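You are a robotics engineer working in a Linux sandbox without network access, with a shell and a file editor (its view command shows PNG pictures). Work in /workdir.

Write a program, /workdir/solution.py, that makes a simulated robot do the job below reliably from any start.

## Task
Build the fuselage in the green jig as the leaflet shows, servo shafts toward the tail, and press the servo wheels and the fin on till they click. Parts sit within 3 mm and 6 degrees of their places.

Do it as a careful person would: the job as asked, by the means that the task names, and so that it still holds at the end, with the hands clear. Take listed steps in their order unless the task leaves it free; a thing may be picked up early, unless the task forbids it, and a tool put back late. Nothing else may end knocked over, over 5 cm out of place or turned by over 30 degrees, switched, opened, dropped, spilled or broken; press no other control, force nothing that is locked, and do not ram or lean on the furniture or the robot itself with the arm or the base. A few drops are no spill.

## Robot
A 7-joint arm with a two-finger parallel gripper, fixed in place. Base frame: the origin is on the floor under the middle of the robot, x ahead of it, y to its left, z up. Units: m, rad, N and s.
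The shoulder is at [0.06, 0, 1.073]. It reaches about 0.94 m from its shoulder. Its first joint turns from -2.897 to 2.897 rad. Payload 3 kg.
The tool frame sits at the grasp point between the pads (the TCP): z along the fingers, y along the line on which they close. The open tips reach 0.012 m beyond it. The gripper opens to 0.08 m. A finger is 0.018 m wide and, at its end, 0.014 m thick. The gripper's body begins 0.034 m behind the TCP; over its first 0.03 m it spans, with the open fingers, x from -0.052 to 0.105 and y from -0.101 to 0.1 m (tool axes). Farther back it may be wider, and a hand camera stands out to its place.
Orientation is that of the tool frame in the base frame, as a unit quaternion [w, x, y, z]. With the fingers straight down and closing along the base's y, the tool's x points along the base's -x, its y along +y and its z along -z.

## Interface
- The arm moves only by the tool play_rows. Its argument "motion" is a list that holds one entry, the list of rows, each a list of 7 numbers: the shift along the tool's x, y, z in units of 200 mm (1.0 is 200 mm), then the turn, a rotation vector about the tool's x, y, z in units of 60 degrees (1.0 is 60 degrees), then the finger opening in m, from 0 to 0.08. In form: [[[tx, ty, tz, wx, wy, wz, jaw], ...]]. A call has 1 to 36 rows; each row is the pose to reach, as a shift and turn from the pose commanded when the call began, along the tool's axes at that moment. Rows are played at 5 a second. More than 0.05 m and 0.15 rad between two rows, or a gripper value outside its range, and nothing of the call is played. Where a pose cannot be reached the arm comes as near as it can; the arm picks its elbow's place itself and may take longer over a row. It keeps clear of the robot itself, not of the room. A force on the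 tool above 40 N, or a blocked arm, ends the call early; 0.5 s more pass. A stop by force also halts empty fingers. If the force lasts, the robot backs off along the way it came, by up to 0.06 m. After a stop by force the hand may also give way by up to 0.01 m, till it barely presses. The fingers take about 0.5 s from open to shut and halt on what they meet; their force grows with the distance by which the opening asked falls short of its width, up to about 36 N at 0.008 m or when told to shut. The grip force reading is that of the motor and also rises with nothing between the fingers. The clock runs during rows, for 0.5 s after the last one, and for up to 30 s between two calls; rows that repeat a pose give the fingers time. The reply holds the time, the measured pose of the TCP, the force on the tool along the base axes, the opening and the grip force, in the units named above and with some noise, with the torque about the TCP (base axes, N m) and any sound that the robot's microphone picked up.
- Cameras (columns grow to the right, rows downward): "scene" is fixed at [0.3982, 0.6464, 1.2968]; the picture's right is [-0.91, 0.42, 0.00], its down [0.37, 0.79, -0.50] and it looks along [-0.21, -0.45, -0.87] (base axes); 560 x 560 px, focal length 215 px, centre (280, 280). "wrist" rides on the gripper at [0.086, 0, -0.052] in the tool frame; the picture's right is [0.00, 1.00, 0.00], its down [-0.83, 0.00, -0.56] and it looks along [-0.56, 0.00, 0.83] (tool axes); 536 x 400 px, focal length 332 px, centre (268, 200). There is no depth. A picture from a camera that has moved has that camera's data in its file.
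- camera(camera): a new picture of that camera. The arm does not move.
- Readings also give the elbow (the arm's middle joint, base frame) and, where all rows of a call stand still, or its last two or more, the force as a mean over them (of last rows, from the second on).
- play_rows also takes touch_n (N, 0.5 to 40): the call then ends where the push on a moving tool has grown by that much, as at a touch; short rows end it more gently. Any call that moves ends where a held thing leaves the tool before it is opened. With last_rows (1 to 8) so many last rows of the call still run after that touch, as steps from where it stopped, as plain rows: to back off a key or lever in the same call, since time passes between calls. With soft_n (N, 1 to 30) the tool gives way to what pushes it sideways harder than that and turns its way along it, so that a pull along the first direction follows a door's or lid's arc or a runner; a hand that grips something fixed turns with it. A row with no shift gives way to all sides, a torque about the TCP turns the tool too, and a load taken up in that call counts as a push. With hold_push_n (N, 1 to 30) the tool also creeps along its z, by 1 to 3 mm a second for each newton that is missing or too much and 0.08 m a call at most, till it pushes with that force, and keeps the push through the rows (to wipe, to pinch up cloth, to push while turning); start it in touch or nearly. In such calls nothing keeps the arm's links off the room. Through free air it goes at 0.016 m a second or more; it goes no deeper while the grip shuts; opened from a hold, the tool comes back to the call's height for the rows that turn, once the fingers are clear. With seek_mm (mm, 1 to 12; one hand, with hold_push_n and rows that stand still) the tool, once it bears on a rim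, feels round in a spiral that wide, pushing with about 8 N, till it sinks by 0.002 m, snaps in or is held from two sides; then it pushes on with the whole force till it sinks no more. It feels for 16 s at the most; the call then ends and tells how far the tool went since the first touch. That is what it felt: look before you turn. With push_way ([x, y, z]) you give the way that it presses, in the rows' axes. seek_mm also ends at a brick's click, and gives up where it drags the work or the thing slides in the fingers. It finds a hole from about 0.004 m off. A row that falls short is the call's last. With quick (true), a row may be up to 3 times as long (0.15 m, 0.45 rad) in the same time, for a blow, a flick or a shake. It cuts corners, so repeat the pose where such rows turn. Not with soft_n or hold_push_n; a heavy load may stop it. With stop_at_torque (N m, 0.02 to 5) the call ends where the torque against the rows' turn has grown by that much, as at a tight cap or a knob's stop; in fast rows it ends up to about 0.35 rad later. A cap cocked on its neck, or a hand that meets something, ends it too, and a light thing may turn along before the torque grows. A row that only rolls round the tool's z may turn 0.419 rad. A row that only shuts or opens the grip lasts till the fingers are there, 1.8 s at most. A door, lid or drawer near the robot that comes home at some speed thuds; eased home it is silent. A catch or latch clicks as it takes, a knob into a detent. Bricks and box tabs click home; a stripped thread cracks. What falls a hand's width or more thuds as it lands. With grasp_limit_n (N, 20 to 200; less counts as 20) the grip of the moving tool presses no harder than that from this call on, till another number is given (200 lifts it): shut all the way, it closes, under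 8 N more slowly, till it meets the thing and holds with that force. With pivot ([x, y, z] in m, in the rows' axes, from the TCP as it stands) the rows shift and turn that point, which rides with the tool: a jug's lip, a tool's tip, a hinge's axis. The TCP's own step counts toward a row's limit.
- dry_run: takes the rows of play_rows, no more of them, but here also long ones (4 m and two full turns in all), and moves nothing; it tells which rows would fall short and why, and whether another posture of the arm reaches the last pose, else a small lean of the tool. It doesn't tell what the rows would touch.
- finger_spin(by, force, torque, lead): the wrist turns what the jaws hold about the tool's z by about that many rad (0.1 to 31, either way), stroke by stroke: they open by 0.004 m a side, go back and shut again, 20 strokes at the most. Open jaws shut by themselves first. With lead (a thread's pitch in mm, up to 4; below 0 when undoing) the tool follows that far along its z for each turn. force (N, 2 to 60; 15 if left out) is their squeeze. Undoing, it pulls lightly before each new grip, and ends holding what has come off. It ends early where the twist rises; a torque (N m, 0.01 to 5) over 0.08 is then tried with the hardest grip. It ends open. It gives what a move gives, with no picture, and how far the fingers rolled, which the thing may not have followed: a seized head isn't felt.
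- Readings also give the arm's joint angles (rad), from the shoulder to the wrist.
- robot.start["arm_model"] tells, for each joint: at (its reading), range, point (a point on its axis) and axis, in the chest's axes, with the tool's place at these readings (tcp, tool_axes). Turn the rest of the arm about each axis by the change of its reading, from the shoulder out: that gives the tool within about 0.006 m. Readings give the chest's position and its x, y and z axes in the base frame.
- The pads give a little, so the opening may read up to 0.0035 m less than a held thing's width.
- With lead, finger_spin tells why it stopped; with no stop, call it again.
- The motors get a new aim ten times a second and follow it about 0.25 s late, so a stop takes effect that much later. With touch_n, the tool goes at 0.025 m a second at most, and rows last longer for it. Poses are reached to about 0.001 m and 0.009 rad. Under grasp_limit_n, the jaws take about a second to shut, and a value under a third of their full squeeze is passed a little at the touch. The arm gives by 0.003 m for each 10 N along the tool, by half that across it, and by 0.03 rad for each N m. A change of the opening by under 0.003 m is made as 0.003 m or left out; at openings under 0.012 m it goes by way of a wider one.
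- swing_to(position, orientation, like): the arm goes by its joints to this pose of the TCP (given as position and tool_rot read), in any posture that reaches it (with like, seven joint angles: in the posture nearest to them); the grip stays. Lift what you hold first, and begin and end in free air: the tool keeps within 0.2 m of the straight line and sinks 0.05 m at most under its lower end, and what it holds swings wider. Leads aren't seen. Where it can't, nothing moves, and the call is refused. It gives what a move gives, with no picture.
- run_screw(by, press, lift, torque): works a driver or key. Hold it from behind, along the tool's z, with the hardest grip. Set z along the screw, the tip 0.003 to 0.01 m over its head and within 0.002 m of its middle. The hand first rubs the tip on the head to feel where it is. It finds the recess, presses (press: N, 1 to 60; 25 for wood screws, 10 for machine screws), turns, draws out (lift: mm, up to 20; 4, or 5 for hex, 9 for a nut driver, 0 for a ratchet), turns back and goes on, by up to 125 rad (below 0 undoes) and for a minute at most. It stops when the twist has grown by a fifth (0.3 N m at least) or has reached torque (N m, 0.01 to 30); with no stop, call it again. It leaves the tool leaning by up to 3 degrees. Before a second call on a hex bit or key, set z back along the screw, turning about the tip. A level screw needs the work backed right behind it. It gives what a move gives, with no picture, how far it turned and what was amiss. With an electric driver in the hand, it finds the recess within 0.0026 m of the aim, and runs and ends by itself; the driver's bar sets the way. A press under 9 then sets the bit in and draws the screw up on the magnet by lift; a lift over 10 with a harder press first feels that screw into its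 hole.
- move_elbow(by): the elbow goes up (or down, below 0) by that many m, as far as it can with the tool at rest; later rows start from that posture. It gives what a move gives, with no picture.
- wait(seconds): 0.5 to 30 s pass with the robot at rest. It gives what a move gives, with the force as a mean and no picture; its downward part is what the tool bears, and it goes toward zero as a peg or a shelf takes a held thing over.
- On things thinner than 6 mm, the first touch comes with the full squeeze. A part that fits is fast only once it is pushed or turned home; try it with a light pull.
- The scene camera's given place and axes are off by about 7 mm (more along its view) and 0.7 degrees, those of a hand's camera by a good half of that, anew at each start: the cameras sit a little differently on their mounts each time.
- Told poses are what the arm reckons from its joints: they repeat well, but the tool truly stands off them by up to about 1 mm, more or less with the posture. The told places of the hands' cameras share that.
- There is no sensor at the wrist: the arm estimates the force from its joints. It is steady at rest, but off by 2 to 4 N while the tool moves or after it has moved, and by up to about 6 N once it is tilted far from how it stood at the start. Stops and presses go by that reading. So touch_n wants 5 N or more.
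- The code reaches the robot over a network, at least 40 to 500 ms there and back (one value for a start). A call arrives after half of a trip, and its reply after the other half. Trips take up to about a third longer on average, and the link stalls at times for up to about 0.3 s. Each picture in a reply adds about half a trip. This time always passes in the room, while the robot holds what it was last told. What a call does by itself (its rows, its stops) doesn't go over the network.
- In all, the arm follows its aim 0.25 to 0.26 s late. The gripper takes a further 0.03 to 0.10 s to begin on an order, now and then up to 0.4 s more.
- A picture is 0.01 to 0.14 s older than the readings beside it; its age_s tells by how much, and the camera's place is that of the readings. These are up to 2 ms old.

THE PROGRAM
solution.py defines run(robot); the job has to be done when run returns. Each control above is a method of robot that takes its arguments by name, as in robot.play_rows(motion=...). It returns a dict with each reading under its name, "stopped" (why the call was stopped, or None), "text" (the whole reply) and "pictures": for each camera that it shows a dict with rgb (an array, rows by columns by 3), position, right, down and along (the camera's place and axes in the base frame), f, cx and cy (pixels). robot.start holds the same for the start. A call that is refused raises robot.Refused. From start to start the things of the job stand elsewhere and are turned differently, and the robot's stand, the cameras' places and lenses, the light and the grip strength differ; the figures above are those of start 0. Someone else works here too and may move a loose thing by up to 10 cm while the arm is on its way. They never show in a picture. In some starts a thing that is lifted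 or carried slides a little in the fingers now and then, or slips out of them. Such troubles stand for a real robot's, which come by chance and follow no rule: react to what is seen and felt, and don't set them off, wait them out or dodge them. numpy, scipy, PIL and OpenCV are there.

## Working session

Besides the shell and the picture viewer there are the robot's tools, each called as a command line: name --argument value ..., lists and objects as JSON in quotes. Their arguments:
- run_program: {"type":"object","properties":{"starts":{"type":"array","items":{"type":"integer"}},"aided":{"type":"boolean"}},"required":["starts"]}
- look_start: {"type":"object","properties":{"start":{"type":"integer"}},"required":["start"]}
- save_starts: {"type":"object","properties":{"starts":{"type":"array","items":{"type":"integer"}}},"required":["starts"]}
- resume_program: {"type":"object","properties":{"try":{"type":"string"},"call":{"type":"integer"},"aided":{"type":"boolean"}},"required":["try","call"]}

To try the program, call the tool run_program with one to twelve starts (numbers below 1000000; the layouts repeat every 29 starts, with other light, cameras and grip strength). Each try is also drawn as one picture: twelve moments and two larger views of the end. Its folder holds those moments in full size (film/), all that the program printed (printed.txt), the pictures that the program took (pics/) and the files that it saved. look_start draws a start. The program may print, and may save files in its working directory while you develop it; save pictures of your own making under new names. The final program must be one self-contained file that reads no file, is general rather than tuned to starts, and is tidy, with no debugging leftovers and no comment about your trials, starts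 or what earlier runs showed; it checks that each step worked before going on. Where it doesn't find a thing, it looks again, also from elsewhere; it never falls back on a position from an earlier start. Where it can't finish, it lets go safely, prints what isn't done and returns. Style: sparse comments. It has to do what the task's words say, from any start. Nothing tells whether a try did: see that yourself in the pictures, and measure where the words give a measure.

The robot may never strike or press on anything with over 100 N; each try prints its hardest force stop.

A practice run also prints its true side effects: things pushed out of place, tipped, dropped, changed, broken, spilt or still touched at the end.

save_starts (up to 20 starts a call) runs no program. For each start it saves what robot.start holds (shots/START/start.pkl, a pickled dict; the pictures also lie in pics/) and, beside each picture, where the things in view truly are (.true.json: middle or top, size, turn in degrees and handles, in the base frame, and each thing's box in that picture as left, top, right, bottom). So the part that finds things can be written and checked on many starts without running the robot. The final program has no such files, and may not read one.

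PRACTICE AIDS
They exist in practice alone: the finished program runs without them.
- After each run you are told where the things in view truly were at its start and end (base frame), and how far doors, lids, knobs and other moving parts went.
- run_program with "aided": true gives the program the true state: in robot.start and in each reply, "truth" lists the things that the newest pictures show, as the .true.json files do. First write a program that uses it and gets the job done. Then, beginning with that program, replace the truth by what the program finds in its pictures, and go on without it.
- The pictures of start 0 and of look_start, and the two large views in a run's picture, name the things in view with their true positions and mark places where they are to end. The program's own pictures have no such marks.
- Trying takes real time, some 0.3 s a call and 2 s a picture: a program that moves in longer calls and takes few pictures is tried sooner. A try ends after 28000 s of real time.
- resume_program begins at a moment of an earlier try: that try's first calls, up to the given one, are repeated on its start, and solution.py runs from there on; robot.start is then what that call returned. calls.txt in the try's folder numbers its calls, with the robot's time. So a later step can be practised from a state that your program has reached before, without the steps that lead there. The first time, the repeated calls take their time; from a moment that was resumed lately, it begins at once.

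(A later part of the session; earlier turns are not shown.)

```bash
cd /workdir && cat src/a_geometry.py src/b_models.py src/e_arm.py
```

```text
"""Builds the model fuselage in its jig.

Lengths are in mm. Poses are 4x4 matrices, mostly in the jig's frame: x from the
nose slot to the tail, y toward the rack of formers, z up from the table.
"""
import collections
import functools
import itertools
import math

import cv2
import numpy as np
from scipy.optimize import least_squares
from scipy.spatial import cKDTree
from scipy.spatial.transform import Rotation

EX, EY, EZ = np.eye(3)
DEG = math.pi / 180


# ---------------------------------------------------------------- poses

def unit(v):
    v = np.asarray(v, float)
    return v / np.maximum(np.linalg.norm(v, axis=-1, keepdims=True), 1e-12)


def rotation(vector):
    return cv2.Rodrigues(np.asarray(vector, float))[0]


def rotvec(matrix):
    return Rotation.from_matrix(matrix[:3, :3]).as_rotvec()


def pose(position=(0, 0, 0), axes=np.eye(3)):
    T = np.eye(4)
    T[:3, :3] = axes
    T[:3, 3] = position
    return T


def shift(x=0.0, y=0.0, z=0.0):
    return pose((x, y, z))


def turn(axis, degrees):
    return pose(axes=rotation(np.asarray(axis) * degrees * DEG))


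def inv(T):
    return pose(-T[:3, :3].T @ T[:3, 3], T[:3, :3].T)


def apply(T, points):
    return np.asarray(points, float) @ T[:3, :3].T + T[:3, 3]


def nudged(T, step):
    """T moved by a shift and a rotation vector along its own axes."""
    return T @ pose(step[:3], rotation(step[3:]))


def difference(A, B):
    """The step that takes A to B."""
    D = inv(A) @ B
    return np.r_[D[:3, 3], rotvec(D)]


def apart(A, B):
    d = difference(A, B)
    return np.linalg.norm(d[:3]), np.linalg.norm(d[3:]) / DEG


def heading(T):
    return math.atan2(T[1, 0], T[0, 0]) / DEG


def stiffness(mm, degrees):
    """Information matrix of a pose that is known this well."""
    sigma = np.r_[np.broadcast_to(mm, 3), np.broadcast_to(degrees, 3) * DEG]
    return np.diag(1 / sigma ** 2)


def adjoint(T):
    """Turns a step along the axes of T into the same step in the frame that T is given in."""
    R = T[:3, :3]
    return np.block([[R, np.cross(T[:3, 3], R.T).T], [np.zeros((3, 3)), R]])


def place_all(poses, points):
    """The points under each of many poses."""
    poses = np.asarray(poses)
    return points @ poses[:, :3, :3].transpose(0, 2, 1) + poses[:, None, :3, 3]


# ---------------------------------------------------------------- solids

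PRISM_AXES = {'x': np.array([EY, EZ, EX]).T, 'y': np.array([EX, EZ, EY]).T, 'z': np.eye(3)}


def rect(u0, u1, v0, v1):
    return [(u0, v0), (u1, v0), (u1, v1), (u0, v1)]


def octagon(u0, u1, v0, v1, cut):
    return [(u0 + cut, v0), (u1 - cut, v0), (u1, v0 + cut), (u1, v1 - cut),
            (u1 - cut, v1), (u0 + cut, v1), (u0, v1 - cut), (u0, v0 + cut)]


def circle(u, v, radius, n=20):
    a = np.arange(n) * 2 * math.pi / n
    return np.c_[u + radius * np.cos(a), v + radius * np.sin(a)]


def mirrored(half):
    return list(half) + [(-u, v) for u, v in reversed(half)]


class Prism:
    """An outline with holes, drawn out along one axis; its edges may be rounded."""

    def __init__(self, paint, axis, lo, hi, outline, holes=(), radius=0.0, faint_foot=False):
        self.paint, self.lo, self.hi, self.radius, self.faint_foot = paint, lo, hi, radius, faint_foot
        self.side_paint = 'burnt' if paint in ('wood', 'ply') else paint
        self.axes = PRISM_AXES[axis]
        rings = []
        for k, ring in enumerate([outline, *holes]):
            ring = np.array(ring, float)
            after = np.roll(ring, -1, 0)
            area = (ring[:, 0] * after[:, 1] - ring[:, 1] * after[:, 0]).sum()
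            rings.append(ring if (area > 0) == (k == 0) else ring[::-1])
        self.rings, self.a = rings, np.vstack(rings)
        self.b = np.vstack([np.roll(r, -1, 0) for r in rings])
        self.normal = unit(self.b - self.a) @ np.array([[0, -1], [1, 0]])
        before = np.vstack([np.roll(r, 1, 0) for r in rings])
        self.normal_before = unit(self.a - before) @ np.array([[0, -1], [1, 0]])
        self.low = np.r_[self.a.min(0), lo]
        self.high = np.r_[self.a.max(0), hi]
        self.corners = np.array(list(itertools.product(*zip(self.low, self.high)))) @ self.axes.T

    def lift(self, uv, w):
        return np.c_[uv, np.broadcast_to(w, len(uv))] @ self.axes.T

    def edges(self):
        """Per edge: both ends and the normals of the two faces that meet there."""
        a0, a1 = self.lift(self.a, self.lo), self.lift(self.a, self.hi)
        b0, b1 = self.lift(self.b, self.lo), self.lift(self.b, self.hi)
        side, cap = self.lift(self.normal, 0), self.lift(0 * self.a, 1)
        return np.stack([np.vstack([a0, a1, a0]), np.vstack([b0, b1, a1]), np.vstack([side] * 3),
                         np.vstack([-cap, cap, self.lift(self.normal_before, 0)])], 1)

    def covers(self, uv):
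        a, b = self.a[None], self.b[None]
        u, v = uv[:, None, 0], uv[:, None, 1]
        spans = (a[..., 1] > v) != (b[..., 1] > v)
        slope = (b[..., 0] - a[..., 0]) / (b[..., 1] - a[..., 1] + 1e-12)
        return (spans & (u < a[..., 0] + (v - a[..., 1]) * slope)).sum(1) % 2 == 1

    def contains(self, points):
        p = points @ self.axes
        inside = ((p > self.low) & (p < self.high)).all(1)
        inside[inside] = self.covers(p[inside, :2])
        return inside

    def surface(self, gap):
        """Points and normals all over the faces."""
        def spaced(lo, hi):
            n = max(1, round((hi - lo) / gap))
            return lo + (np.arange(n) + 0.5) / n * (hi - lo)

        grid = np.array(list(itertools.product(*map(spaced, self.low[:2], self.high[:2]))))
        grid = grid[self.covers(grid)]
        points = [self.lift(grid, self.lo), self.lift(grid, self.hi)]
        normals = [self.lift(0 * grid, -1), self.lift(0 * grid, 1)]
        for a, b, n in zip(self.a, self.b, self.normal):
            length = np.linalg.norm(b - a)
            s, w = (m.ravel() for m in np.meshgrid(spaced(0, length), spaced(self.lo, self.hi)))
            points.append(self.lift(a + s[:, None] * (b - a) / length, w))
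            normals.append(self.lift(np.tile(n, (len(s), 1)), 0))
        return np.vstack(points), np.vstack(normals)

    def hides(self, points, eye, slack):
        """Which points lie more than slack behind the solid, seen from the eye."""
        p, e = points @ self.axes, eye @ self.axes
        ray = e - p
        first = (slack + self.radius) / np.linalg.norm(ray, axis=1)
        hidden = np.zeros(len(p), bool)
        if not self.lo <= e[2] <= self.hi:
            t = (np.clip(e[2], self.lo, self.hi) - p[:, 2]) / (ray[:, 2] + 1e-12)
            hidden = (t > first) & (t < 1)
            hidden[hidden] = self.covers(p[hidden, :2] + t[hidden, None] * ray[hidden, :2])
        front = ((e[:2] - self.a) * self.normal).sum(1) > 0
        a, n, along = self.a[front], self.normal[front], (self.b - self.a)[front]
        t = ((a * n).sum(1) - p[:, :2] @ n.T) / (ray[:, :2] @ n.T + 1e-12)
        w = p[:, 2:] + t * ray[:, 2:]
        s = (p[:, :2] @ along.T + t * (ray[:, :2] @ along.T) - (a * along).sum(1)) / (along ** 2).sum(1)
        crossing = (t > first[:, None]) & (t < 1) & (w > self.lo) & (w < self.hi) & (s >= 0) & (s <= 1)
        return hidden | crossing.any(1)


def box(paint, x0, x1, y0, y1, z0, z1, radius=0.0):
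    return Prism(paint, 'z', z0, z1, rect(x0, x1, y0, y1), radius=radius)


def post(paint, x, y, radius, z0, z1, n=20):
    return Prism(paint, 'z', z0, z1, circle(x, y, radius, n))


class Shape:
    """A rigid set of prisms, with sample points on its edges and faces."""

    def __init__(self, prisms, gap=2.0):
        self.prisms = prisms
        owner = np.concatenate([[k] * 3 * len(p.a) for k, p in enumerate(prisms)])
        edges = np.vstack([p.edges() for p in prisms])
        length = np.linalg.norm(edges[:, 1] - edges[:, 0], axis=1)
        count = np.maximum(1, np.round(length / gap)).astype(int)
        self.edge = np.repeat(np.arange(len(edges)), count)
        self.part_way = np.concatenate([(np.arange(n) + 0.5) / n for n in count])
        a, b, self.n1, self.n2 = edges[self.edge].transpose(1, 0, 2)
        self.points = a + self.part_way[:, None] * (b - a)
        self.tangent = unit(b - a)
        self.length = length[self.edge]
        faint = np.concatenate([np.repeat([p.faint_foot, False, False], len(p.a)) for p in prisms])
        self.share = (length / count / gap * np.where(faint, 0.15, 1))[self.edge]
        self.radius = np.array([p.radius for p in prisms])[owner[self.edge]]
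        self.paint = np.array([p.paint for p in prisms])[owner[self.edge]]
        self.bend = (self.n1 * self.n2).sum(1)
        self.corners = edges[:, 0]
        self.low, self.high = self.corners.min(0), self.corners.max(0)
        self.middle = (self.low + self.high) / 2
        faces = [p.surface(gap * 1.25) for p in prisms]
        skin, normal = (np.vstack(column) for column in zip(*faces))
        paint = np.concatenate([np.where(f[1] @ p.axes[:, 2], p.paint, p.side_paint) for p, f in zip(prisms, faces)])
        bare = ~self.contains(skin + 0.1 * normal)
        self.skin, self.skin_normal, self.skin_paint = skin[bare], normal[bare], paint[bare]
        self.cloud = np.vstack([self.skin, self.points[self.bend < 0.9]])

    def centre(self):
        grid = np.stack(np.meshgrid(*np.linspace(self.low, self.high, 61)[1::2].T), -1).reshape(-1, 3)
        return grid[self.contains(grid)].mean(0)

    def contains(self, points):
        return np.any([p.contains(points) for p in self.prisms], 0)


# ---------------------------------------------------------------- the kit

SLOTS = (0, 90, 180, 270)
DOWEL_HOLES = (-28, 28)


def jig():
    slots = [rect(x - 2.9, x + 2.9, -20, 20) for x in SLOTS]
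    return [Prism('green', 'z', 0, 16, rect(-30, 500, -52, 52), slots),
            *[box('floor', x + 4, x + 86, -28.5, 28.5, 16, 19) for x in SLOTS[:3]],
            Prism('black', 'z', 19, 28, rect(7, 83, -18, 18), [rect(13.2, 76.8, -11.8, 11.8)]),
            Prism('black', 'z', 19, 28, rect(115, 155, -15, 15), [rect(121.2, 148.8, -8.8, 8.8)]),
            Prism('green', 'x', 402, 418, mirrored([(20, 16), (20, 47), (7.4, 47), (5.4, 44), (5.4, 38)])),
            box('green', 453, 477, -12, 12, 16, 38, 0.8)]


def racks():
    def block(*size):
        return box('rack', *size, 0.8)

    def cradle(x0, x1, y, wide, gap, top, floor):
        outline = mirrored([(wide, 4), (wide, top), (gap, top), (gap, floor)])
        return Prism('rack', 'x', x0, x1, np.add(outline, (y, 0)))

    solids = [block(-65, 370, 87, 123, 0, 4), block(380, 440, -135, -65, 0, 4), block(535, 665, -185, 150, 0, 4)]
    for x in (-15, 97, 209, 321):
        solids += [block(x - 38, x + 38, 95, 103.1, 4, 14), block(x - 38, x + 38, 106.9, 115, 4, 14)]
    for x in (35, 205):
        solids += [block(x - 8, x + 8, -215, -78, 0, 4), cradle(x - 8, x + 8, -98, 14, 6, 26, 20)]
        solids += [cradle(x - 8, x + 8, y, 13, 2, 20, 6) for y in (-198, -153)]
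    solids += [cradle(x, x + 8, y, 11, 3.4, 20, 16) for x in (380, 432) for y in (-120, -80)]
    solids += [block(x - 4, x + 4, -220, -150, 0, 12) for x in (365, 455)]
    solids += [block(x - 3, x + 3, -10, 50, 4, 14) for x in (582, 618)]
    for x in (570, 632):
        solids += [Prism('rack', 'z', 4, 12, rect(x - 17, x + 17, -173.5, -150.5),
                         [rect(x - 12.2, x + 12.2, -168.7, -155.3)]),
                   post('rack', x, -112, 6, 4, 12, 16), post('rack', x, -112, 1.6, 12, 16, 8)]
    return solids


def former(height, paint='wood', cut=(), holes=()):
    half = [(18, 0), (18, 12), (39, 12), (39, 37), (34.5, 37), (32.8, 33), (32.8, 24), (29.2, 24),
            (29.2, height - 5), (26.7, height), *cut]
    return [Prism(paint, 'x', -1.5, 1.5, mirrored(half), holes)]


def formers():
    return [former(55, 'ply', holes=[circle(0, 40, 7)]), former(75, holes=[octagon(-19, 19, 29, 64, 5)]),
            former(75, cut=[(20, 75), (20, 51), (16, 47), (7.5, 47), (5.3, 43), (5.3, 34)]),
            former(49, cut=[(7.5, 49), (5.3, 45), (5.3, 34)])]


def battery():
    return [box('yellow', -31, 31, -11, 11, -16, 16, 2.5)]


def receiver():
    return [box('grey', -13, 13, -8, 8, -21, 21, 1.8)]


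def side():
    bottom = [(x + u, v) for x in (-135, -45, 45, 135)
              for u, v in ((-3.3, 0), (-1.8, 4), (-1.8, 12), (1.8, 12), (1.8, 4), (3.3, 0))]
    top = [(146, 0), (146, 36), (130, 50), (102.3, 50), (100.3, 47), (100.3, 43), (79.7, 43), (79.7, 47),
           (77.7, 50), (62, 50), (50, 66), (-41, 66), (-51, 45), (-146, 45), (-146, 0)]
    holes = [octagon(-28, 28, 14, 40, 8), octagon(62, 118, 12, 32, 7), *[circle(x, 56, 3.5, 10) for x in DOWEL_HOLES]]
    return [Prism('wood', 'y', -1.5, 1.5, bottom + top, holes)]


def boom():
    return [box('black', -163, 163, -5, 5, -5, 5, 0.5), box('floor', 109, 161, -12, 12, 5, 8),
            *[box('ply', x, x + 5, -9.5, 9.5, -8, 9) for x in (-67, -58)],
            *[post('white', x, 0, 2.5, 8, 20.5, 14) for x in (120, 150)]]


def servo_plate():
    outline = mirrored([(10, -36.5), (10, -28.7), (26, -28.7), (26, 28.7), (10, 28.7), (10, 36.5)])
    return [Prism('ply', 'z', -1.5, 1.5, outline, [rect(-11.9, 11.9, y - 6.4, y + 6.4) for y in (-17, 17)])]


def servo():
    return [box('blue', -11.4, 11.4, -5.9, 5.9, -16, 8, 0.7), box('blue', -16, -11.4, -5.9, 5.9, 0, 2, 0.3),
            box('blue', 11.4, 16, -5.9, 5.9, 0, 2, 0.3), post('blue', 5.5, 0, 5.6, 8, 12, 16),
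            post('white', 5.5, 0, 2.2, 12, 15.4, 14)]


def wheel():
    return [Prism('white', 'z', 5.5, 9, circle(0, 0, 10.55, 28), faint_foot=True), post('white', 0, 0, 4.2, 0, 5.5, 14)]


def dowel():
    tips = [Prism('dowel', 'y', *sorted((sign * a, sign * b)), circle(0, 0, radius, 8), radius=0.3)
            for sign in (-1, 1) for a, b, radius in ((45.5, 48, 2.6), (48, 50, 1.9))]
    return [Prism('dowel', 'y', -45.5, 45.5, circle(0, 0, 2.95, 24)), *tips]


def hatch():
    canopy = [(-32, 3), (35.3, 3), (35.3, 22.7), (4, 22.7), (-16.5, 16.5), (-32, 5.3)]
    return [box('red', -42.5, 42.5, -32.5, 32.5, 0, 3, 0.4), Prism('navy', 'y', -17.4, 17.4, canopy, radius=3),
            box('floor', -36, 36, -28, 28, -5, 0)]


def tailplane():
    half = [(-29, 12), (-8, 86), (20, 86), (29, 80)]
    outline = half + [(x, -y) for x, y in reversed(half)]
    return [Prism('red', 'z', -2, 2, outline, [circle(x, 0, 2.9, 14) for x in (-15, 15)])]


def fin():
    return [Prism('white', 'z', 0, 11, octagon(-24, 24, -7, 7, 3)),
            Prism('red', 'y', -2, 2, [(-23.2, 11), (29.5, 11), (31.5, 76.5), (25.8, 82), (8.2, 82)])]


FIXTURES = Shape(jig() + racks(), 2.5)
TABLE = Shape([box('table', -212, 697, -255, 455, -20, 0)], 40)
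LEAFLET = Shape([box('paper', -210, 210, 0, 3, 3, 300)], 6)
LEAFLET_LEAN = turn(EX, -29)
WORKBENCH_EDGE, WORKBENCH_TOP = 772, 132


# ---------------------------------------------------------------- the arm

class Trouble(Exception):
    """A step did not work; the caller looks again and retries."""


class NoView(Trouble):
    """The camera cannot be brought to see something."""


class Kinematics:
    """The arm's joints, for choosing poses that it reaches with ease."""

    def __init__(self, start):
        model = start['arm_model']
        chest = pose(np.array(start['chest position']) * 1000, np.array(start['chest axes']).T)
        self.rest = np.array(model['at'])
        self.limits = np.array(model['range']).T
        self.point = apply(chest, np.array(model['point']) * 1000)
        self.axis = unit(np.array(model['axis']) @ chest[:3, :3].T)
        self.tool = chest @ pose(np.array(model['tcp']) * 1000, np.array(model['tool_axes']).T)

    def chain(self, q):
        """Tool poses, joint axes and points on them, for rows of joint angles."""
        R, p = np.tile(np.eye(3), (len(q), 1, 1)), np.zeros((len(q), 3))
        axes, points = [], []
        for axis, point, angle in zip(self.axis, self.point, (q - self.rest).T):
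            axes.append(R @ axis)
            points.append(R @ point + p)
            R = R @ Rotation.from_rotvec(angle[:, None] * axis).as_matrix()
            p = points[-1] - R @ point
        T = np.tile(np.eye(4), (len(q), 1, 1))
        T[:, :3, :3], T[:, :3, 3] = R @ self.tool[:3, :3], R @ self.tool[:3, 3] + p
        return T, np.stack(axes, 1), np.stack(points, 1)

    def forward(self, q):
        """Tool poses and Jacobians (m, rad)."""
        T, axes, points = self.chain(q)
        levers = T[:, None, :3, 3] - points
        return T, np.concatenate([np.cross(axes, levers / 1000), axes], 2).transpose(0, 2, 1)

    def limbs(self, q):
        """The middles of four balls that cover the elbow and the forearm's end."""
        _, axes, points = self.chain(q)
        return points[:, [3, 3, 5, 5]] + axes[:, [3, 3, 5, 5]] * np.array([-55, 55, 0, 70])[:, None]

    def solve(self, goals):
        """Elbow-up joint angles for each pose, and how strained they are (inf: out of reach)."""
        goals = np.array(goals)
        wrist = goals[:, :3, 3] - 200 * goals[:, :3, 2] - self.point[0]
        q = np.tile([0, 0.3, 0, 1.9, 0, 0.9, 0], (len(goals), 1))
        q[:, 0] = np.arctan2(wrist[:, 1], wrist[:, 0])
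        middle = self.limits[:, 6].mean()
        roll = q[:, 0] - np.arctan2(-goals[:, 0, 1], goals[:, 1, 1])
        q[:, 6] = (roll - middle + math.pi) % (2 * math.pi) - math.pi + middle
        for step in range(24):
            T, J = self.forward(q)
            twist = Rotation.from_matrix(goals[:, :3, :3] @ T[:, :3, :3].transpose(0, 2, 1)).as_rotvec()
            error = np.c_[(goals[:, :3, 3] - T[:, :3, 3]) / 1000, twist]
            inverse = J.transpose(0, 2, 1) @ np.linalg.inv(J @ J.transpose(0, 2, 1) + 3e-4 * np.eye(6))
            ease = -q * np.array([0, 0, 0.5, 0, 0.15, 0, 0]) * (step < 18)
            change = ease + (inverse @ (error[..., None] - J @ ease[..., None]))[..., 0]
            q += change / np.maximum(1, np.abs(change).max(1, keepdims=True) / 0.5)
            q[:, 3] = np.maximum(q[:, 3], 0.55)
        room = np.minimum(q - self.limits[0], self.limits[1] - q).min(1)
        strain = (4 * np.maximum(0.3 - room, 0) + 2 * np.maximum(1.0 - q[:, 3], 0) + 5 * np.maximum(q[:, 3] - 2.8, 0)
                  + 2 * np.maximum(0.3 - q[:, 5], 0) + np.maximum(np.abs(q[:, 4]) - 0.7, 0))
        reached = (np.abs(error[:, :3]).max(1) < 0.001) & (np.abs(twist).max(1) < 0.004) & (room > 0.05)
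        return q, np.where(reached & (np.abs(q[:, 2]) < 0.7) & (np.abs(q[:, 4]) < 1.5), strain, np.inf)


class Arm:
    """The robot's controls, in mm and with poses in the base frame."""

    def __init__(self, robot):
        self.robot = robot
        self.kinematics = Kinematics(robot.start)
        self.snaps = 0
        self.read(robot.start)
        self.aim, self.jaw = self.pose, min(self.width, 80.0)

    def read(self, reply):
        w, x, y, z = reply['tool_rot']
        self.pose = pose(np.array(reply['position']) * 1000, Rotation.from_quat([x, y, z, w]).as_matrix())
        self.joints = np.array(reply['joint angles'])
        self.force = np.array(reply['wrist_force'])
        self.width = reply['width'] * 1000
        self.stopped = reply['stopped']
        self.snaps += any(word in str(reply.get('heard')) for word in ('snap', 'click'))

    def rows(self, poses):
        steps = [difference(self.aim, T) for T in poses]
        for before, step in zip(steps, steps[1:]):
            if np.linalg.norm(step[3:] - before[3:]) > math.pi:
                step[3:] -= 2 * math.pi * unit(step[3:])
        return [[*map(float, s[:3] / 200), *map(float, s[3:] / (60 * DEG)), self.jaw / 1000] for s in steps]

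    def play(self, poses, **options):
        self.read(self.robot.play_rows(motion=[self.rows(poses)], **options))
        self.follow_aim(self.pose if 'hold_push_n' in options else poses[-1])

    def follow_aim(self, aim):
        """Rows count from the commanded pose, about which the arm comes to rest with some play."""
        lost = self.stopped or (np.array(apart(aim, self.pose)) > (1.4, 0.6)).any()
        self.aim = self.pose if lost else nudged(aim, 0.15 * difference(aim, self.pose))

    def reaches(self, poses):
        picks = np.unique(np.linspace(0, len(poses) - 1, 30).round().astype(int))
        try:
            return 'would fall short' not in self.robot.dry_run(motion=[self.rows([poses[i] for i in picks])])['text']
        except self.robot.Refused:
            return False

    def follow(self, path, pace=40, **options):
        """Moves through the poses, with up to pace mm a row. Tells whether nothing stopped it."""
        path = list(path)
        while path:
            rows, here = [], self.aim
            while path and len(rows) < 34 and apart(self.aim, here)[1] < 140:
                step = difference(here, path[0])
                n = math.ceil(max(np.linalg.norm(step[:3]) / pace, np.linalg.norm(step[3:]) / min(0.13, pace / 200), 1e-6))
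                here = nudged(here, step / n)
                rows.append(here)
                if n == 1:
                    path.pop(0)
            self.play(rows + rows[-1:] * (not options), **options)
            if self.stopped:
                return False
        return True

    def set_jaw(self, mm, **options):
        self.jaw = float(np.clip(mm, 0, 80))
        self.play([self.aim] * 3, **options)

    def rest(self, seconds=0.5):
        self.read(self.robot.wait(seconds=seconds))

    def swing(self, goal, joints):
        x, y, z, w = map(float, Rotation.from_matrix(goal[:3, :3]).as_quat())
        self.read(self.robot.swing_to(position=list(map(float, goal[:3, 3] / 1000)), orientation=[w, x, y, z],
                                      like=list(map(float, joints))))
        self.follow_aim(goal)

    def picture(self, camera='wrist'):
        return self.robot.camera(camera=camera)['pictures'][camera]


def camera_pose(picture):
    axes = np.array([picture['right'], picture['down'], picture['along']]).T
    return pose(np.array(picture['position']) * 1000, Rotation.from_matrix(axes).as_matrix())


# ---------------------------------------------------------------- the hand

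DOWN = pose(axes=np.diag([1.0, -1.0, -1.0]))
TIP = 12.0
CRUISE = 75
LIMB_RADIUS = 70


def finger(sign):
    pad = rect(0, 14, -9, 10.5)
    shank = [(9, -9), (14, -9), (26, -25), (26, -37), (13, -37), (13, -20)]
    return Shape([Prism('hand', 'x', -9.5, 9.5, np.multiply(pad, (sign, 1))),
                  Prism('hand', 'x', -10.5, 10.5, np.multiply(shank, (sign, 1)))], 8)


FINGERS = {sign: finger(sign) for sign in (-1, 1)}
PALM = Shape([box('hand', -24, 24, -102, 102, -70, -35), box('hand', -33, 33, -103, 103, -105, -70),
              box('hand', -53, -24, -19, 19, -75, -43), box('hand', 72, 100, -17, 17, -85, -44),
              box('hand', 24, 111, -17, 17, -100, -57), post('hand', 0, 0, 55, -140, -105, 10),
              post('hand', 0, 0, 95, -260, -140, 12)], 9)
FINGER_SKIN = Shape([box('hand', -9, 9, 0, 14, -9, TIP), box('hand', -10, 10, 6, 20, -17, -9),
                     box('hand', -10.5, 10.5, 10, 26, -35, -17)], 3).cloud
PALM_HULL = np.vstack([PALM.corners, PALM.cloud[::25]])


def finger_points(jaw):
    one = FINGER_SKIN + (0, jaw / 2, 0)
    return np.vstack([one, one * (1, -1, 1)])


def off_walls(points, margin):
    """Per set of points: whether it keeps this far from the two walls and from the workbench beside the table."""
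    x, y, z = np.moveaxis(points, -1, 0)
    by_bench = (x > WORKBENCH_EDGE - margin) & (z < WORKBENCH_TOP + margin)
    return ((x > TABLE.low[0] + margin) & (y < TABLE.high[1] - margin) & ~by_bench).all(-1)


class Room:
    """Heights of things on the table, for keeping the hand clear of them."""

    def __init__(self, clouds):
        points = np.vstack(clouds)
        self.corner = np.floor(points[:, :2].min(0)) - 40
        self.cells = (points[:, :2].max(0) + 40 - self.corner).astype(int)
        heights = np.zeros(self.cells, np.float32)
        np.maximum.at(heights, self.index(points), points[:, 2].astype(np.float32))
        self.widened = {0: heights}

    def index(self, points):
        cell = np.clip((points[..., :2] - self.corner + 0.5).astype(int), 0, self.cells - 1)
        return cell[..., 0], cell[..., 1]

    def height(self, points, margin):
        if margin not in self.widened:
            self.widened[margin] = cv2.dilate(self.widened[0], np.ones((2 * margin + 1,) * 2, np.uint8))
        return self.widened[margin][self.index(points)]

    def gap(self, poses, points, margin, floor=0):
        """Per pose: how far the points stay above all that is within the margin of them."""
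        gaps = [np.zeros(0)]
        for k in range(0, len(poses), 500):
            placed = place_all(poses[k:k + 500], points)
            gaps.append((placed[..., 2] - np.maximum(self.height(placed, margin), floor)).min(1))
        return np.concatenate(gaps)

    def clear(self, poses, points):
        """Per pose: whether the points are in free air, where the arm may move fast."""
        return (self.gap(poses, points, 15, CRUISE) > 12) & off_walls(place_all(poses, points), 8)

    def hidden(self, points, eyes):
        """Per eye: the share of its points that lie behind something."""
        shares = np.zeros((len(eyes), points.shape[-2]), bool)
        for part_way in np.linspace(0.04, 0.8, 70):
            sight = points + part_way * (eyes[:, None] - points)
            shares |= sight[..., 2] < self.height(sight, 2)
        return shares.mean(1)
```

```bash
cd /workdir && cat src/f_parts.py src/h_plan.py
```

```text
# ---------------------------------------------------------------- the parts and their places

PAD = np.array(list(itertools.product(np.arange(-8.5, 9), [0], np.arange(-8.5, 12))))
HALF_TURN = turn(EZ, 180)
FORMERS = ('firewall', 'window former', 'forked former', 'low former')
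BOXY = ('battery', 'receiver', 'boom', 'servo')
SEARCH_ORDER = (*FORMERS, 'dowel', 'tailplane', 'fin', 'hatch', 'battery', 'servo', 'side', 'boom', 'servo plate',
                'receiver', 'servo wheel')
RESTS_ON = {'side': FORMERS, 'boom': ('low former',), 'servo plate': ('side',), 'servo': ('servo plate',),
            'servo wheel': ('servo',), 'dowel': ('side',), 'tailplane': ('boom',), 'fin': ('boom',)}


class Grip:
    """A way to hold a part: the tool's pose in the part's frame, and the width between the pads."""

    def __init__(self, tool, width, cost):
        self.tool, self.width, self.cost = tool, width, cost


def out_of_sight(shape, tool):
    """The share of a held shape that lies behind the fingers, where the hand's camera misses it."""
    x, _, z = apply(inv(tool), shape.cloud[::20]).T
    return (x + 2.1 * z < -24).mean()


def tool_axes(across, down):
    return pose(axes=np.array([np.cross(across, down), across, down]).T)


def rated(shape, tools, width, cost):
    """Grips for those tool poses whose pads both meet the shape, either way round. Much contact is cheap."""
    tools = np.array(tools)
    touching = [shape.contains(place_all(tools, PAD + side * (width / 2 - 0.7) * EY).reshape(-1, 3)) for side in (-1, 1)]
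    areas = (touching[0] & touching[1]).reshape(len(tools), -1).sum(1)
    wider = shape.contains(place_all(tools, finger_points(width + 1)[::2]).reshape(-1, 3)).reshape(len(tools), -1).any(1)
    levers = np.linalg.norm(tools[:, :3, 3] - shape.middle, axis=1)
    return [Grip(tool @ flip, width, cost + 0.6 * math.log(1 + 100 / area) + lever / 80 + out_of_sight(shape, tool @ flip))
            for tool, area, lever in zip(tools, areas * ~wider, levers) if area > 2 for flip in (np.eye(4), HALF_TURN)]


def grips(shape, across, width, spots, backs=(0,), pitches=range(-60, 61, 10), cost=0.0):
    """Grips that shut across an axis, aimed at the spots and drawn back from them."""
    return rated(shape, [shift(*spot) @ tool_axes(across, EX if across[2] else -EZ) @ turn(EY, pitch) @ shift(z=-back)
                         for spot in spots for pitch in pitches for back in backs], width, cost)


def low_grips(shape, across, width, spots, downs=(-EZ,), pitches=range(-50, 51, 10), cost=0.0):
    """Grips whose fingertips, at the spots, just clear what the shape lies on."""
    tools = []
    for down, spot, pitch, clearance in itertools.product(downs, spots, pitches, (0.6, 1.6)):
        tool = shift(*spot) @ tool_axes(across, down) @ turn(EY, pitch) @ shift(z=-TIP)
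        lowest = apply(tool, [(-9, 0, TIP), (9, 0, TIP)])
        lowest = lowest[lowest @ down > (lowest @ down).max() - 0.01].mean(0)
        tools.append(shift(*spot - lowest + down * ((shape.corners @ down).max() - clearance - down @ spot)) @ tool)
    return rated(shape, tools, width, cost)


class Part:
    """One piece of the kit. It goes home along a straight line of the given length."""

    def __init__(self, name, shape, holds, goal, travel, twins=(), home=None, clicks=False, axis=None, faces=(),
                 stands=True):
        self.name, self.shape, self.grips, self.goal, self.travel = name, shape, holds, goal, travel
        self.twins = [np.eye(4), *twins]
        self.home, self.clicks, self.axis = home, clicks, axis
        self.faces = [np.eye(4)] * stands + list(faces)
        self.rests_on, self.labelled = RESTS_ON.get(name, ()), name in ('battery', 'receiver')
        self.size = (shape.high - shape.low).max()
        self.pose, self.prior, self.placed, self.clicked = None, None, False, False
        self.doubted = np.zeros(3)

    def cloud(self, T=None):
        return apply(self.pose if T is None else T, self.shape.cloud)

    def marks(self, T):
        return self.cloud(T)[::len(self.shape.cloud) // 16]

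    def way(self, grip):
        """The direction in which it goes home. A dowel goes sideways, held by its end and under the camera."""
        if self.axis != 1:
            return -EZ
        way = -np.sign(grip.tool[1, 3]) * EY
        return way if abs(grip.tool[1, 3]) > 42 and way @ grip.tool[:3, 0] > 0 and way @ grip.tool[:3, 2] > -0.1 else None

    def tidy(self, T):
        """Of the poses that look the same as T, the one that is turned most like the goal."""
        if self.axis is not None:
            axis = T[:3, self.axis]
            x = unit(np.cross(axis, EZ) + 0.03 * np.cross(axis, np.cross(EX, axis)) * (self.axis == 2))
            T = pose(T[:3, 3], np.array([x, axis, np.cross(x, axis)] if self.axis == 1 else [x, np.cross(axis, x), axis]).T)
        return max((T @ twin for twin in self.twins), key=lambda other: np.trace(other) + 3 * other[2, 2])

    def error(self):
        """How far the part is from its goal, in mm and degrees."""
        distance = np.linalg.norm(apply(self.pose, self.shape.middle) - apply(self.goal, self.shape.middle))
        if self.axis is None:
            return distance, apart(self.goal, self.pose)[1]
        return distance, math.acos(min(self.pose[self.axis, self.axis], 1)) / DEG

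    def threaded(self):
        """Whether it is a dowel that sticks in a hole."""
        near = np.abs(self.cloud() - self.goal[:3, 3]) < (6, 33, 6)
        return self.axis == 1 and near.all(1).any()

    def seated(self):
        """Whether it sits in its place, though maybe not yet true."""
        x, y, z = np.abs(apply(self.pose, self.shape.middle) - apply(self.goal, self.shape.middle))
        if self.axis == 1:
            return x < 5 and y < 18 and z < 6 and self.error()[1] < 8
        return self.clicked or x < 5 and y < 5 and z < 1.2 + self.clicks and self.error()[1] < 5

    def within(self, mm, degrees):
        return self.pose is not None and (np.array(self.error()) < (mm, degrees)).all()


def kit():
    """The parts in the leaflet's order."""
    all_round, slight = range(-180, 180, 10), range(-30, 31, 10)
    on_side, on_end = [turn(EX, 90), turn(EX, -90)], [turn(EY, 90), turn(EY, -90)]
    parts = []
    for name, shape, goal in (('battery', Shape(battery()), shift(45, 0, 35)),
                              ('receiver', Shape(receiver(), 1.5), shift(135, 0, 40))):
        length, width, _ = 2 * shape.high
        holds = grips(shape, EX, length, [(0, 0, 0)], range(0, 25, 3), all_round, length / 200)
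        holds += grips(shape, EY, width, [(0, 0, 0)], range(0, 37, 3), all_round, width / 200)
        parts.append(Part(name, shape, holds, goal, 9, [HALF_TURN], faces=[*on_side, *on_end, turn(EX, 180)]))
    for name, prisms, x, rack in zip(FORMERS, formers(), SLOTS, (97, 321, -15, 209)):
        shape = Shape(prisms)
        top = shape.high[2]
        holds = grips(shape, EX, 3, [(0, y, top - depth) for y in (-22, 0, 22) for depth in (4, 8, 14, 20)], pitches=slight)
        holds += grips(shape, EY, 58.4, [(0, 0, top - 8)], (0, 4, 8), cost=3)
        holds += grips(shape, EX, 3, [(0, 0, top / 2)], range(14, 45, 6), range(-180, 180, 20), 3)
        holds += low_grips(shape, EY, 58.4, [(0, 0, max(top - 18, 43))], (EX, -EX), range(-55, 56, 5), 3)
        holds += low_grips(shape, EY, 36, [(0, 0, 2)], (EX, -EX), range(-30, 31, 15), 3)
        holds += low_grips(shape, EZ, top - 12, [(0, y, top / 2 + 6) for y in (-29, 29)], (EX, -EX), (-15, 0, 15), 3)
        parts.append(Part(name, shape, holds, shift(x, 0, 5), 11, [HALF_TURN], shift(rack, 105, 4) @ turn(EZ, 90),
                          faces=on_end, stands=False))
    shape = Shape(side())
    holds = grips(shape, EY, 3, [(x, 0, z) for x in (-20, 0, 20) for z in (52, 58)], pitches=slight)
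    holds += grips(shape, EY, 3, [(x, 0, 39) for x in (-120, -95, -70, 65, 120)], pitches=range(-40, 41, 10))
    parts += [Part('side', shape, holds, shift(135, y, 16), 25) for y in (31, -31)]
    shape = Shape(boom())
    holds = grips(shape, EY, 10, [(x, 0, 0) for x in range(-130, 100, 15)], (0, 3, 6, 8, 10), range(-40, 41, 10))
    holds += grips(shape, EZ, 10, [(x, 0, 0) for x in range(-130, 100, 45)], (3, 8), all_round, 2)
    holds += grips(shape, EY, 10, [(x, 0, 0) for x in range(-130, 100, 45)], (3, 8), range(150, 211, 15), 2)
    holds += grips(shape, EX, 14, [(-60, 0, 0)], (18, 19, 20), all_round, 2)
    parts.append(Part('boom', shape, holds, shift(330, 0, 43), 18, home=shift(115, -98, 25), faces=on_side))
    shape = Shape(servo_plate(), 1.5)
    holds = grips(shape, EX, 52, [(0, y, 0) for y in (-12, 0, 12)], (4, 7, 9), range(-30, 31, 5))
    holds += low_grips(shape, EX, 52, [(0, y, 0) for y in (-20, -10, 0, 10, 20)], pitches=range(-45, 46, 5))
    holds += grips(shape, EY, 73, [(0, 0, 0)], (4, 7, 9), range(-30, 31, 5), 1)
    holds += low_grips(shape, EY, 73, [(0, 0, 0)], pitches=range(-45, 46, 5), cost=1)
    holds += grips(shape, EZ, 3, [(0, 0, 0)], (18, 24, 30), range(-180, 180, 15), 3)
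    parts.append(Part('servo plate', shape, holds, shift(225, 0, 60.5), 7, [HALF_TURN, turn(EX, 180), turn(EY, 180)]))
    shape = Shape(servo(), 1.2)
    holds = grips(shape, EX, 22.8, [(0, 0, 5)], (9.7, 11), range(-40, 41, 10))
    holds += grips(shape, EY, 11.8, [(0, 0, 3), (0, 0, -5)], (0, 5, 10, 13), all_round, 0.7)
    holds += grips(shape, EX, 32, [(0, 0, 1)], (0, 3, 6, 9), all_round, 0.7)
    holds += low_grips(shape, EX, 32, [(0, 0, z) for z in (-2, 1, 4)], (EY, -EY), range(-55, 56, 5), 0.7)
    parts += [Part('servo', shape, holds, shift(225, y, 62), 16, faces=on_side) for y in (17, -17)]
    shape = Shape(wheel(), 1.2)
    holds = grips(shape, EX, 21, [(0, 0, 7.2)], (4, 6, 8, 10), range(-70, 71, 10))
    holds += grips(shape, EX, 21, [(0, 0, 7.2)], (5, 9), [*range(-130, -79, 10), *range(80, 131, 10)], 1)
    holds += low_grips(shape, EX, 21, [(0, 0, 7.2)], (EZ,), range(-50, 51, 5), 1)
    holds = [Grip(turn(EZ, a) @ g.tool, g.width, g.cost) for g in holds for a in range(0, 180, 30)]
    parts += [Part('servo wheel', shape, holds, shift(230.5, y, 74), 4, [turn(EZ, a) for a in range(30, 360, 30)],
                   clicks=True, axis=2, faces=[turn(EX, 41), turn(EX, 90)]) for y in (17, -17)]
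    shape = Shape(dowel())
    holds = grips(shape, EX, 6, [(0, y, 0) for y in (-46, -44, 44, 46)], (1, 3), range(-20, 21, 10))
    holds += low_grips(shape, EX, 6, [(0, y, 0) for y in (-40, -12, 0, 12, 40)], pitches=slight)
    parts += [Part('dowel', shape, holds, shift(135 + x, 0, 72), 83, [HALF_TURN], shift(410, y, 19) @ turn(EZ, 90),
                   axis=1) for x, y in zip(DOWEL_HOLES, (-80, -120))]
    shape = Shape(hatch())
    holds = grips(shape, EY, 36, [(x, 0, 12) for x in (0, 8, 16, 24)], (6, 8, 10, 13), range(-50, 51, 10))
    holds += grips(shape, EY, 65, [(x, 0, 1.5) for x in (-25, 0, 25)], (6, 9, 11), range(-50, 51, 10), 1)
    holds += grips(shape, EY, 65, [(x, 0, 1.5) for x in (-30, 0, 30)], (5, 9), range(60, 301, 10), 2)
    holds += grips(shape, EX, 72, [(0, y, -2.5) for y in (-24, 0, 24)], (10, 12, 14), range(120, 241, 10), 2)
    parts.append(Part('hatch', shape, holds, shift(39.3, 0, 61), 5))
    shape = Shape(tailplane())
    holds = grips(shape, EX, 58, [(0, y, 0) for y in (-8, 0, 8)], (4, 6, 8, 10), range(-45, 46, 5))
    holds += low_grips(shape, EX, 58, [(0, 0, 0)], pitches=range(-45, 46, 5))
    parts.append(Part('tailplane', shape, holds, shift(465, 0, 53), 13, [turn(EX, 180)], shift(410, -185, 14) @ turn(EZ, 90)))
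    shape = Shape(fin())
    holds = grips(shape, EY, 4, [(x, 0, z) for x in (8, 15) for z in (53, 60)], pitches=slight)
    holds += low_grips(shape, EX, 48, [(0, 0, 5.5)], (EY, -EY), range(-55, 56, 5), 2)
    parts.append(Part('fin', shape, holds, shift(465, 0, 55), 9, home=shift(600, 115, 4), clicks=True, faces=on_side))
    return parts


# ---------------------------------------------------------------- planning a move

Hold = collections.namedtuple('Hold', 'grip twin cost opening rough')
Plan = collections.namedtuple('Plan', 'hold target opening cost rest')
REGRIP = 2.0


def upward(tool):
    """The direction nearest to straight up that runs along the pads."""
    return unit(EZ - tool[2, 1] * tool[:3, 1])


def grounded(part, attitude):
    """The part in this attitude, on the table at the origin."""
    return shift(*-apply(attitude, part.shape.middle)[:2], -part.cloud(attitude)[:, 2].min()) @ attitude


def slants(part, face):
    """The attitudes from which the part, once let go, falls onto a face; each with its price."""
    ways = [(face, 0)]
    for axis in (EX, EY, -EX, -EY):
        heights = [apply(grounded(part, turn(axis, angle) @ face), part.shape.centre)[2] for angle in range(3, 85, 3)]
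        brink = 3 * np.argmax(np.r_[np.diff(heights), 0] <= 0)
        ways += [(turn(axis, angle) @ face, angle / 13) for angle in (8, 15, 25, 35, 50, 60, 68) if angle < brink - 1]
    return ways


def tightness(room, part, poses, tools, widths):
    """For each of a part's poses and each tool on it: how tight it is there (inf: no room), and the opening.

    The poses differ in place and heading only.
    """
    own, first, placed = Room([part.cloud(poses[0])]), poses[0] @ tools, poses[:, None] @ tools
    lean = np.arccos(np.clip(-first[:, 2, 2], -1, 1)) / DEG
    fine = (lean < 62) & (np.abs(first[:, 2, 1]) < 0.7)
    fine[fine] = own.gap(first[fine], PALM.corners, 4) > 2
    fine[fine] = own.gap(first[fine], PALM.cloud, 4) > 2
    fine = np.tile(fine, (len(poses), 1))
    for points in (PALM.corners, PALM.cloud):
        fine[fine] = room.gap(placed[fine], points, 4) > 2
    costs, openings = np.full(fine.shape, np.inf), np.zeros(fine.shape)
    below = np.zeros(fine.shape)
    for width in set(widths[fine.any(0)]):
        rest = fine & (widths == width)
        below[rest] = room.gap(placed[rest], finger_points(width), 0)
        rest &= below > 0.1
        for play, margin, price in ((7, 4, 0), (11, 2, 0.2), (7, 1, 0.4), (4.5, 1, 0.6), (3, 1, 1.2), (21, 2, 0.5)):
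            opening = np.clip(width + 2 * play, 12, 80)
            free = rest.any(0)
            free[free] = own.gap(first[free], finger_points(opening - 3), 0) > 0
            fits = rest & free
            fits[fits] = room.gap(placed[fits], finger_points(opening), margin) > 0.1
            costs[fits], openings[fits] = price, opening
            rest &= ~fits
    return costs + (lean / 35) ** 2 + 0.4 * (below < 2), openings


@functools.cache
def handling(part):
    """Per grip, on a bare table: the cost of taking the part off each face, and of each way to lay it there."""
    tools, widths = np.array([g.tool for g in part.grips]), np.array([g.width for g in part.grips])

    def cost(T):
        return tightness(Room([np.zeros((1, 3))]), part, grounded(part, T)[None], tools, widths)[0][0]

    taking = [np.min([cost(face @ twin) for twin in part.twins], 0) + [g.cost for g in part.grips] for face in part.faces]
    laying = [(grounded(part, T), k, price, cost(T)) for k, face in enumerate(part.faces) for T, price in slants(part, face)]
    return taking, laying


class Planner:
    """Finds grips for one part among all else that is on the bench."""

    def __init__(self, bench, part, *ignored, built=0):
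        self.bench, self.part = bench, part
        self.room = bench.room(part, *ignored, built=built)
        self.later = bench.room(part, *ignored, built=bench.parts.index(part))

    def rate(self, poses, grips, twin=np.eye(4), room=None):
        """For the part at each pose and each grip on it: how awkward it is (inf: impossible), and the opening."""
        bench, room, poses = self.bench, room or self.room, np.asarray(poses)
        tools = twin @ np.array([g.tool for g in grips])
        costs, openings = tightness(room, self.part, poses, tools, np.array([g.width for g in grips]))
        fine = np.isfinite(costs)
        if fine.any():
            hands = (poses[:, None] @ tools)[fine]
            marks = place_all(poses, self.part.marks(np.eye(4)))[np.nonzero(fine)[0]]
            costs[fine] += (bench.effort(hands) + room.hidden(marks, (hands @ bench.mount)[:, :3, 3] + 25 * EZ)
                            + np.where(off_walls(place_all(hands, PALM_HULL), 14), 0, np.inf))
        return costs, openings

    def holds(self, grips, axis=EZ, skew=0):
        """The ways to take the part from where it lies.

        With a skew the pads meet it at that angle and turn it roughly square as they shut.
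        """
        part = self.part
        spin, found = turn(axis @ part.pose[:3, :3], skew), []
        for twin in part.twins if grips else ():
            pads = place_all(twin @ np.array([g.tool for g in grips]), 5 * EZ[None])[:, 0]
            twins = np.tile(spin @ twin, (len(grips), 1, 1))
            twins[:, :3, 3] += pads - pads @ spin[:3, :3].T
            (costs,), (openings,) = self.rate([part.pose], grips, twins)
            if skew and axis[2]:
                costs[self.room.gap(part.pose @ twins, part.shape.cloud[::7], 0) < -1.5] = np.inf
            found += [Hold(grip, T, cost + grip.cost + (skew / 22) ** 2 + bool(skew), opening, bool(skew))
                      for grip, T, cost, opening in zip(grips, twins, costs, openings) if np.isfinite(cost)]
        return found

    def all_holds(self):
        part = self.part
        holds = self.holds(part.grips)
        if min((hold.cost for hold in holds), default=np.inf) < 3:
            return holds
        if part.size < 90 and part.axis is None:
            holds += [hold for skew in (-40, -28, -15, 15, 28, 40) for hold in self.holds(part.grips, EZ, skew)]
        for k in (0, 1) if part.name in BOXY else ():
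            slope = math.asin(np.clip(part.pose[2, k], -1, 1)) / DEG
            if 3 < abs(slope) < 25:
                across = [grip for grip in part.grips if abs(grip.tool[k, 1]) > 0.9]
                holds += self.holds(across, unit(np.cross(EZ, part.pose[:3, k])), slope)
        return holds

    def best(self, holds, targets, onward=0.0):
        """The cheapest plan with one of these holds and one of these targets."""
        if not len(holds) or not len(targets):
            return None
        costs, openings = self.rate(targets, [hold.grip for hold in holds])
        costs = costs + [hold.cost for hold in holds] + np.reshape(onward, (-1, 1))
        i, j = np.unravel_index(costs.argmin(), costs.shape)
        return Plan(holds[j], targets[i], openings[i, j], costs[i, j], targets[i]) if np.isfinite(costs[i, j]) else None

    def final_costs(self, room=None):
        """Per grip: the cost of putting the part in its place with it."""
        barred = [0 if self.part.way(g) is not None else np.inf for g in self.part.grips]
        return self.rate([self.part.goal], self.part.grips, room=room)[0][0] + barred

    def direct(self):
        grips = [g for g, cost in zip(self.part.grips, self.final_costs()) if np.isfinite(cost)]
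        return self.best(self.holds(grips), [self.part.goal])

    def home_is_free(self):
        part = self.part
        loose = Room([other.cloud() for other in self.bench.known(part)])
        if part.home is None or part is not self.bench.held and max(apart(part.pose, part.home)) < 5:
            return False
        return loose.gap([part.home], part.shape.cloud, 3)[0] > 0

    def outlook(self):
        """Works back from the goal over a bare table.

        Gives the ways to lay the part down, as (pose let go, pose at rest, price, cost per grip from there on),
        and per grip the cost of the rest of the way once it is held.
        """
        part, prices = self.part, np.array([g.cost for g in self.part.grips])
        taking, laying = handling(part)
        final = self.final_costs(self.later)
        if self.home_is_free():
            racked = self.rate([part.home], part.grips)[0][0]
            final = np.minimum(final, racked + REGRIP + (racked + prices + final).min())
        ahead = final
        for _ in range(3):
            worth = [REGRIP + (costs + ahead).min() for costs in taking]
            ahead = np.min([final, *(price + costs + worth[k] for _, k, price, costs in laying)], 0)
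        return [(T, grounded(part, part.faces[k]), price, price + costs + worth[k]) for T, k, price, costs in laying], ahead

    def onward(self, poses, ahead, most=16):
        """Per pose at rest: the cost of taking the part from there to its goal when its turn comes."""
        part, bare, costs = self.part, Room([np.zeros((1, 3))]), []
        grips = [g for g, cost in zip(part.grips, ahead) if np.isfinite(cost)]
        rest = np.array([g.cost for g in grips]) + ahead[np.isfinite(ahead)]
        for twin in part.twins[:4] if grips else ():
            free = tightness(bare, part, poses[:1] @ twin, np.array([g.tool for g in grips]), np.array([g.width for g in grips]))
            picks = varied(grips, free[0][0] + rest, most if len(poses) > 1 else 200)
            if picks:
                costs.append((self.rate(poses, [grips[k] for k in picks], twin, self.later)[0] + rest[picks]).min(1))
        return REGRIP + np.min(costs or [np.full(len(poses), np.inf)], 0)

    def spots(self, lying, tools, count=60):
        """Places on bare table for the part as it lies at the origin, where one of the tools fits; the best first."""
        footprint = self.part.cloud(lying)[::len(self.part.shape.cloud) // 100] * (1, 1, 0)
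        places = np.array([shift(x, y) for x in range(-170, 680, 15) for y in range(-230, 330, 15)])
        places = (places[:, None] @ np.array([turn(EZ, yaw) for yaw in range(0, 360, 30)])).reshape(-1, 4, 4)
        for points in (footprint[::12], footprint):
            spread = place_all(places, points)[..., :2]
            on_table = ((spread > TABLE.low[:2] + 30) & (spread < TABLE.high[:2] - 30)).all((1, 2))
            places = places[on_table & (self.room.gap(places, points, 8) >= 0)]
        hands = (places[:, None] @ lying @ tools).reshape(-1, 4, 4)
        fits = (self.room.gap(hands, PALM.corners, 4) > 2) & off_walls(place_all(hands, PALM_HULL), 14)
        places = places[fits.reshape(len(places), len(tools)).any(1)]
        reach = np.linalg.norm(self.bench.told(places)[:, :2, 3] - self.bench.arm.kinematics.point[0, :2], axis=1)
        cost = ((reach - 550) / 200) ** 2 + sum(self.room.gap(places, footprint, margin) < 0 for margin in (16, 30))
        due = next(p for p in self.bench.parts if not p.placed)
        if due is not self.part and due.pose is not None:
            cost += 3 * (np.linalg.norm(places[:, :2, 3] - due.pose[:2, 3], axis=1) < 130 + self.part.size / 2)
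        picks = np.argsort(cost + RANDOM.random(len(places)))[:count]
        return places[picks], cost[picks] / 3

    def parking(self, holds):
        """The best plan that lays the part in its rack or on free ground, so that it can be taken on from there."""
        part, plans = self.part, []
        layings, ahead = self.outlook()
        if self.home_is_free():
            plans.append(self.best(holds, [part.home], self.onward(part.home[None], ahead)))
        index = [part.grips.index(hold.grip) for hold in holds]
        taking = np.array([hold.cost for hold in holds])
        layings = [(*way, taking + costs[index]) for *way, costs in layings]
        for T, rest, price, costs in sorted(layings, key=lambda way: min(way[-1], default=0))[:5]:
            mine = [holds[k] for k in varied([hold.grip for hold in holds], costs, 16)]
            if mine and costs.min() < min((plan.cost for plan in filter(None, plans)), default=np.inf) - 1:
                places, crowding = self.spots(T, np.array([hold.grip.tool for hold in mine[:6]]))
                plan = len(places) and self.best(mine, places @ T, self.onward(places @ rest, ahead) + crowding + price)
                if plan:
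                    plans.append(plan._replace(rest=plan.target @ inv(T) @ rest))
        return min(filter(None, plans), key=lambda plan: plan.cost, default=None)

    def staging(self):
        return self.parking(self.all_holds())


def varied(grips, costs, most):
    """The indices of the cheapest grips that are not much alike."""
    picks = []
    for k in np.argsort(costs)[:np.isfinite(costs).sum()]:
        tool = grips[k].tool
        if all(np.abs(tool - grips[j].tool)[:3, 3].max() > 8 or np.abs(tool - grips[j].tool)[:3, :3].max() > 0.12 for j in picks):
            picks.append(k)
        if len(picks) == most:
            break
    return picks
```

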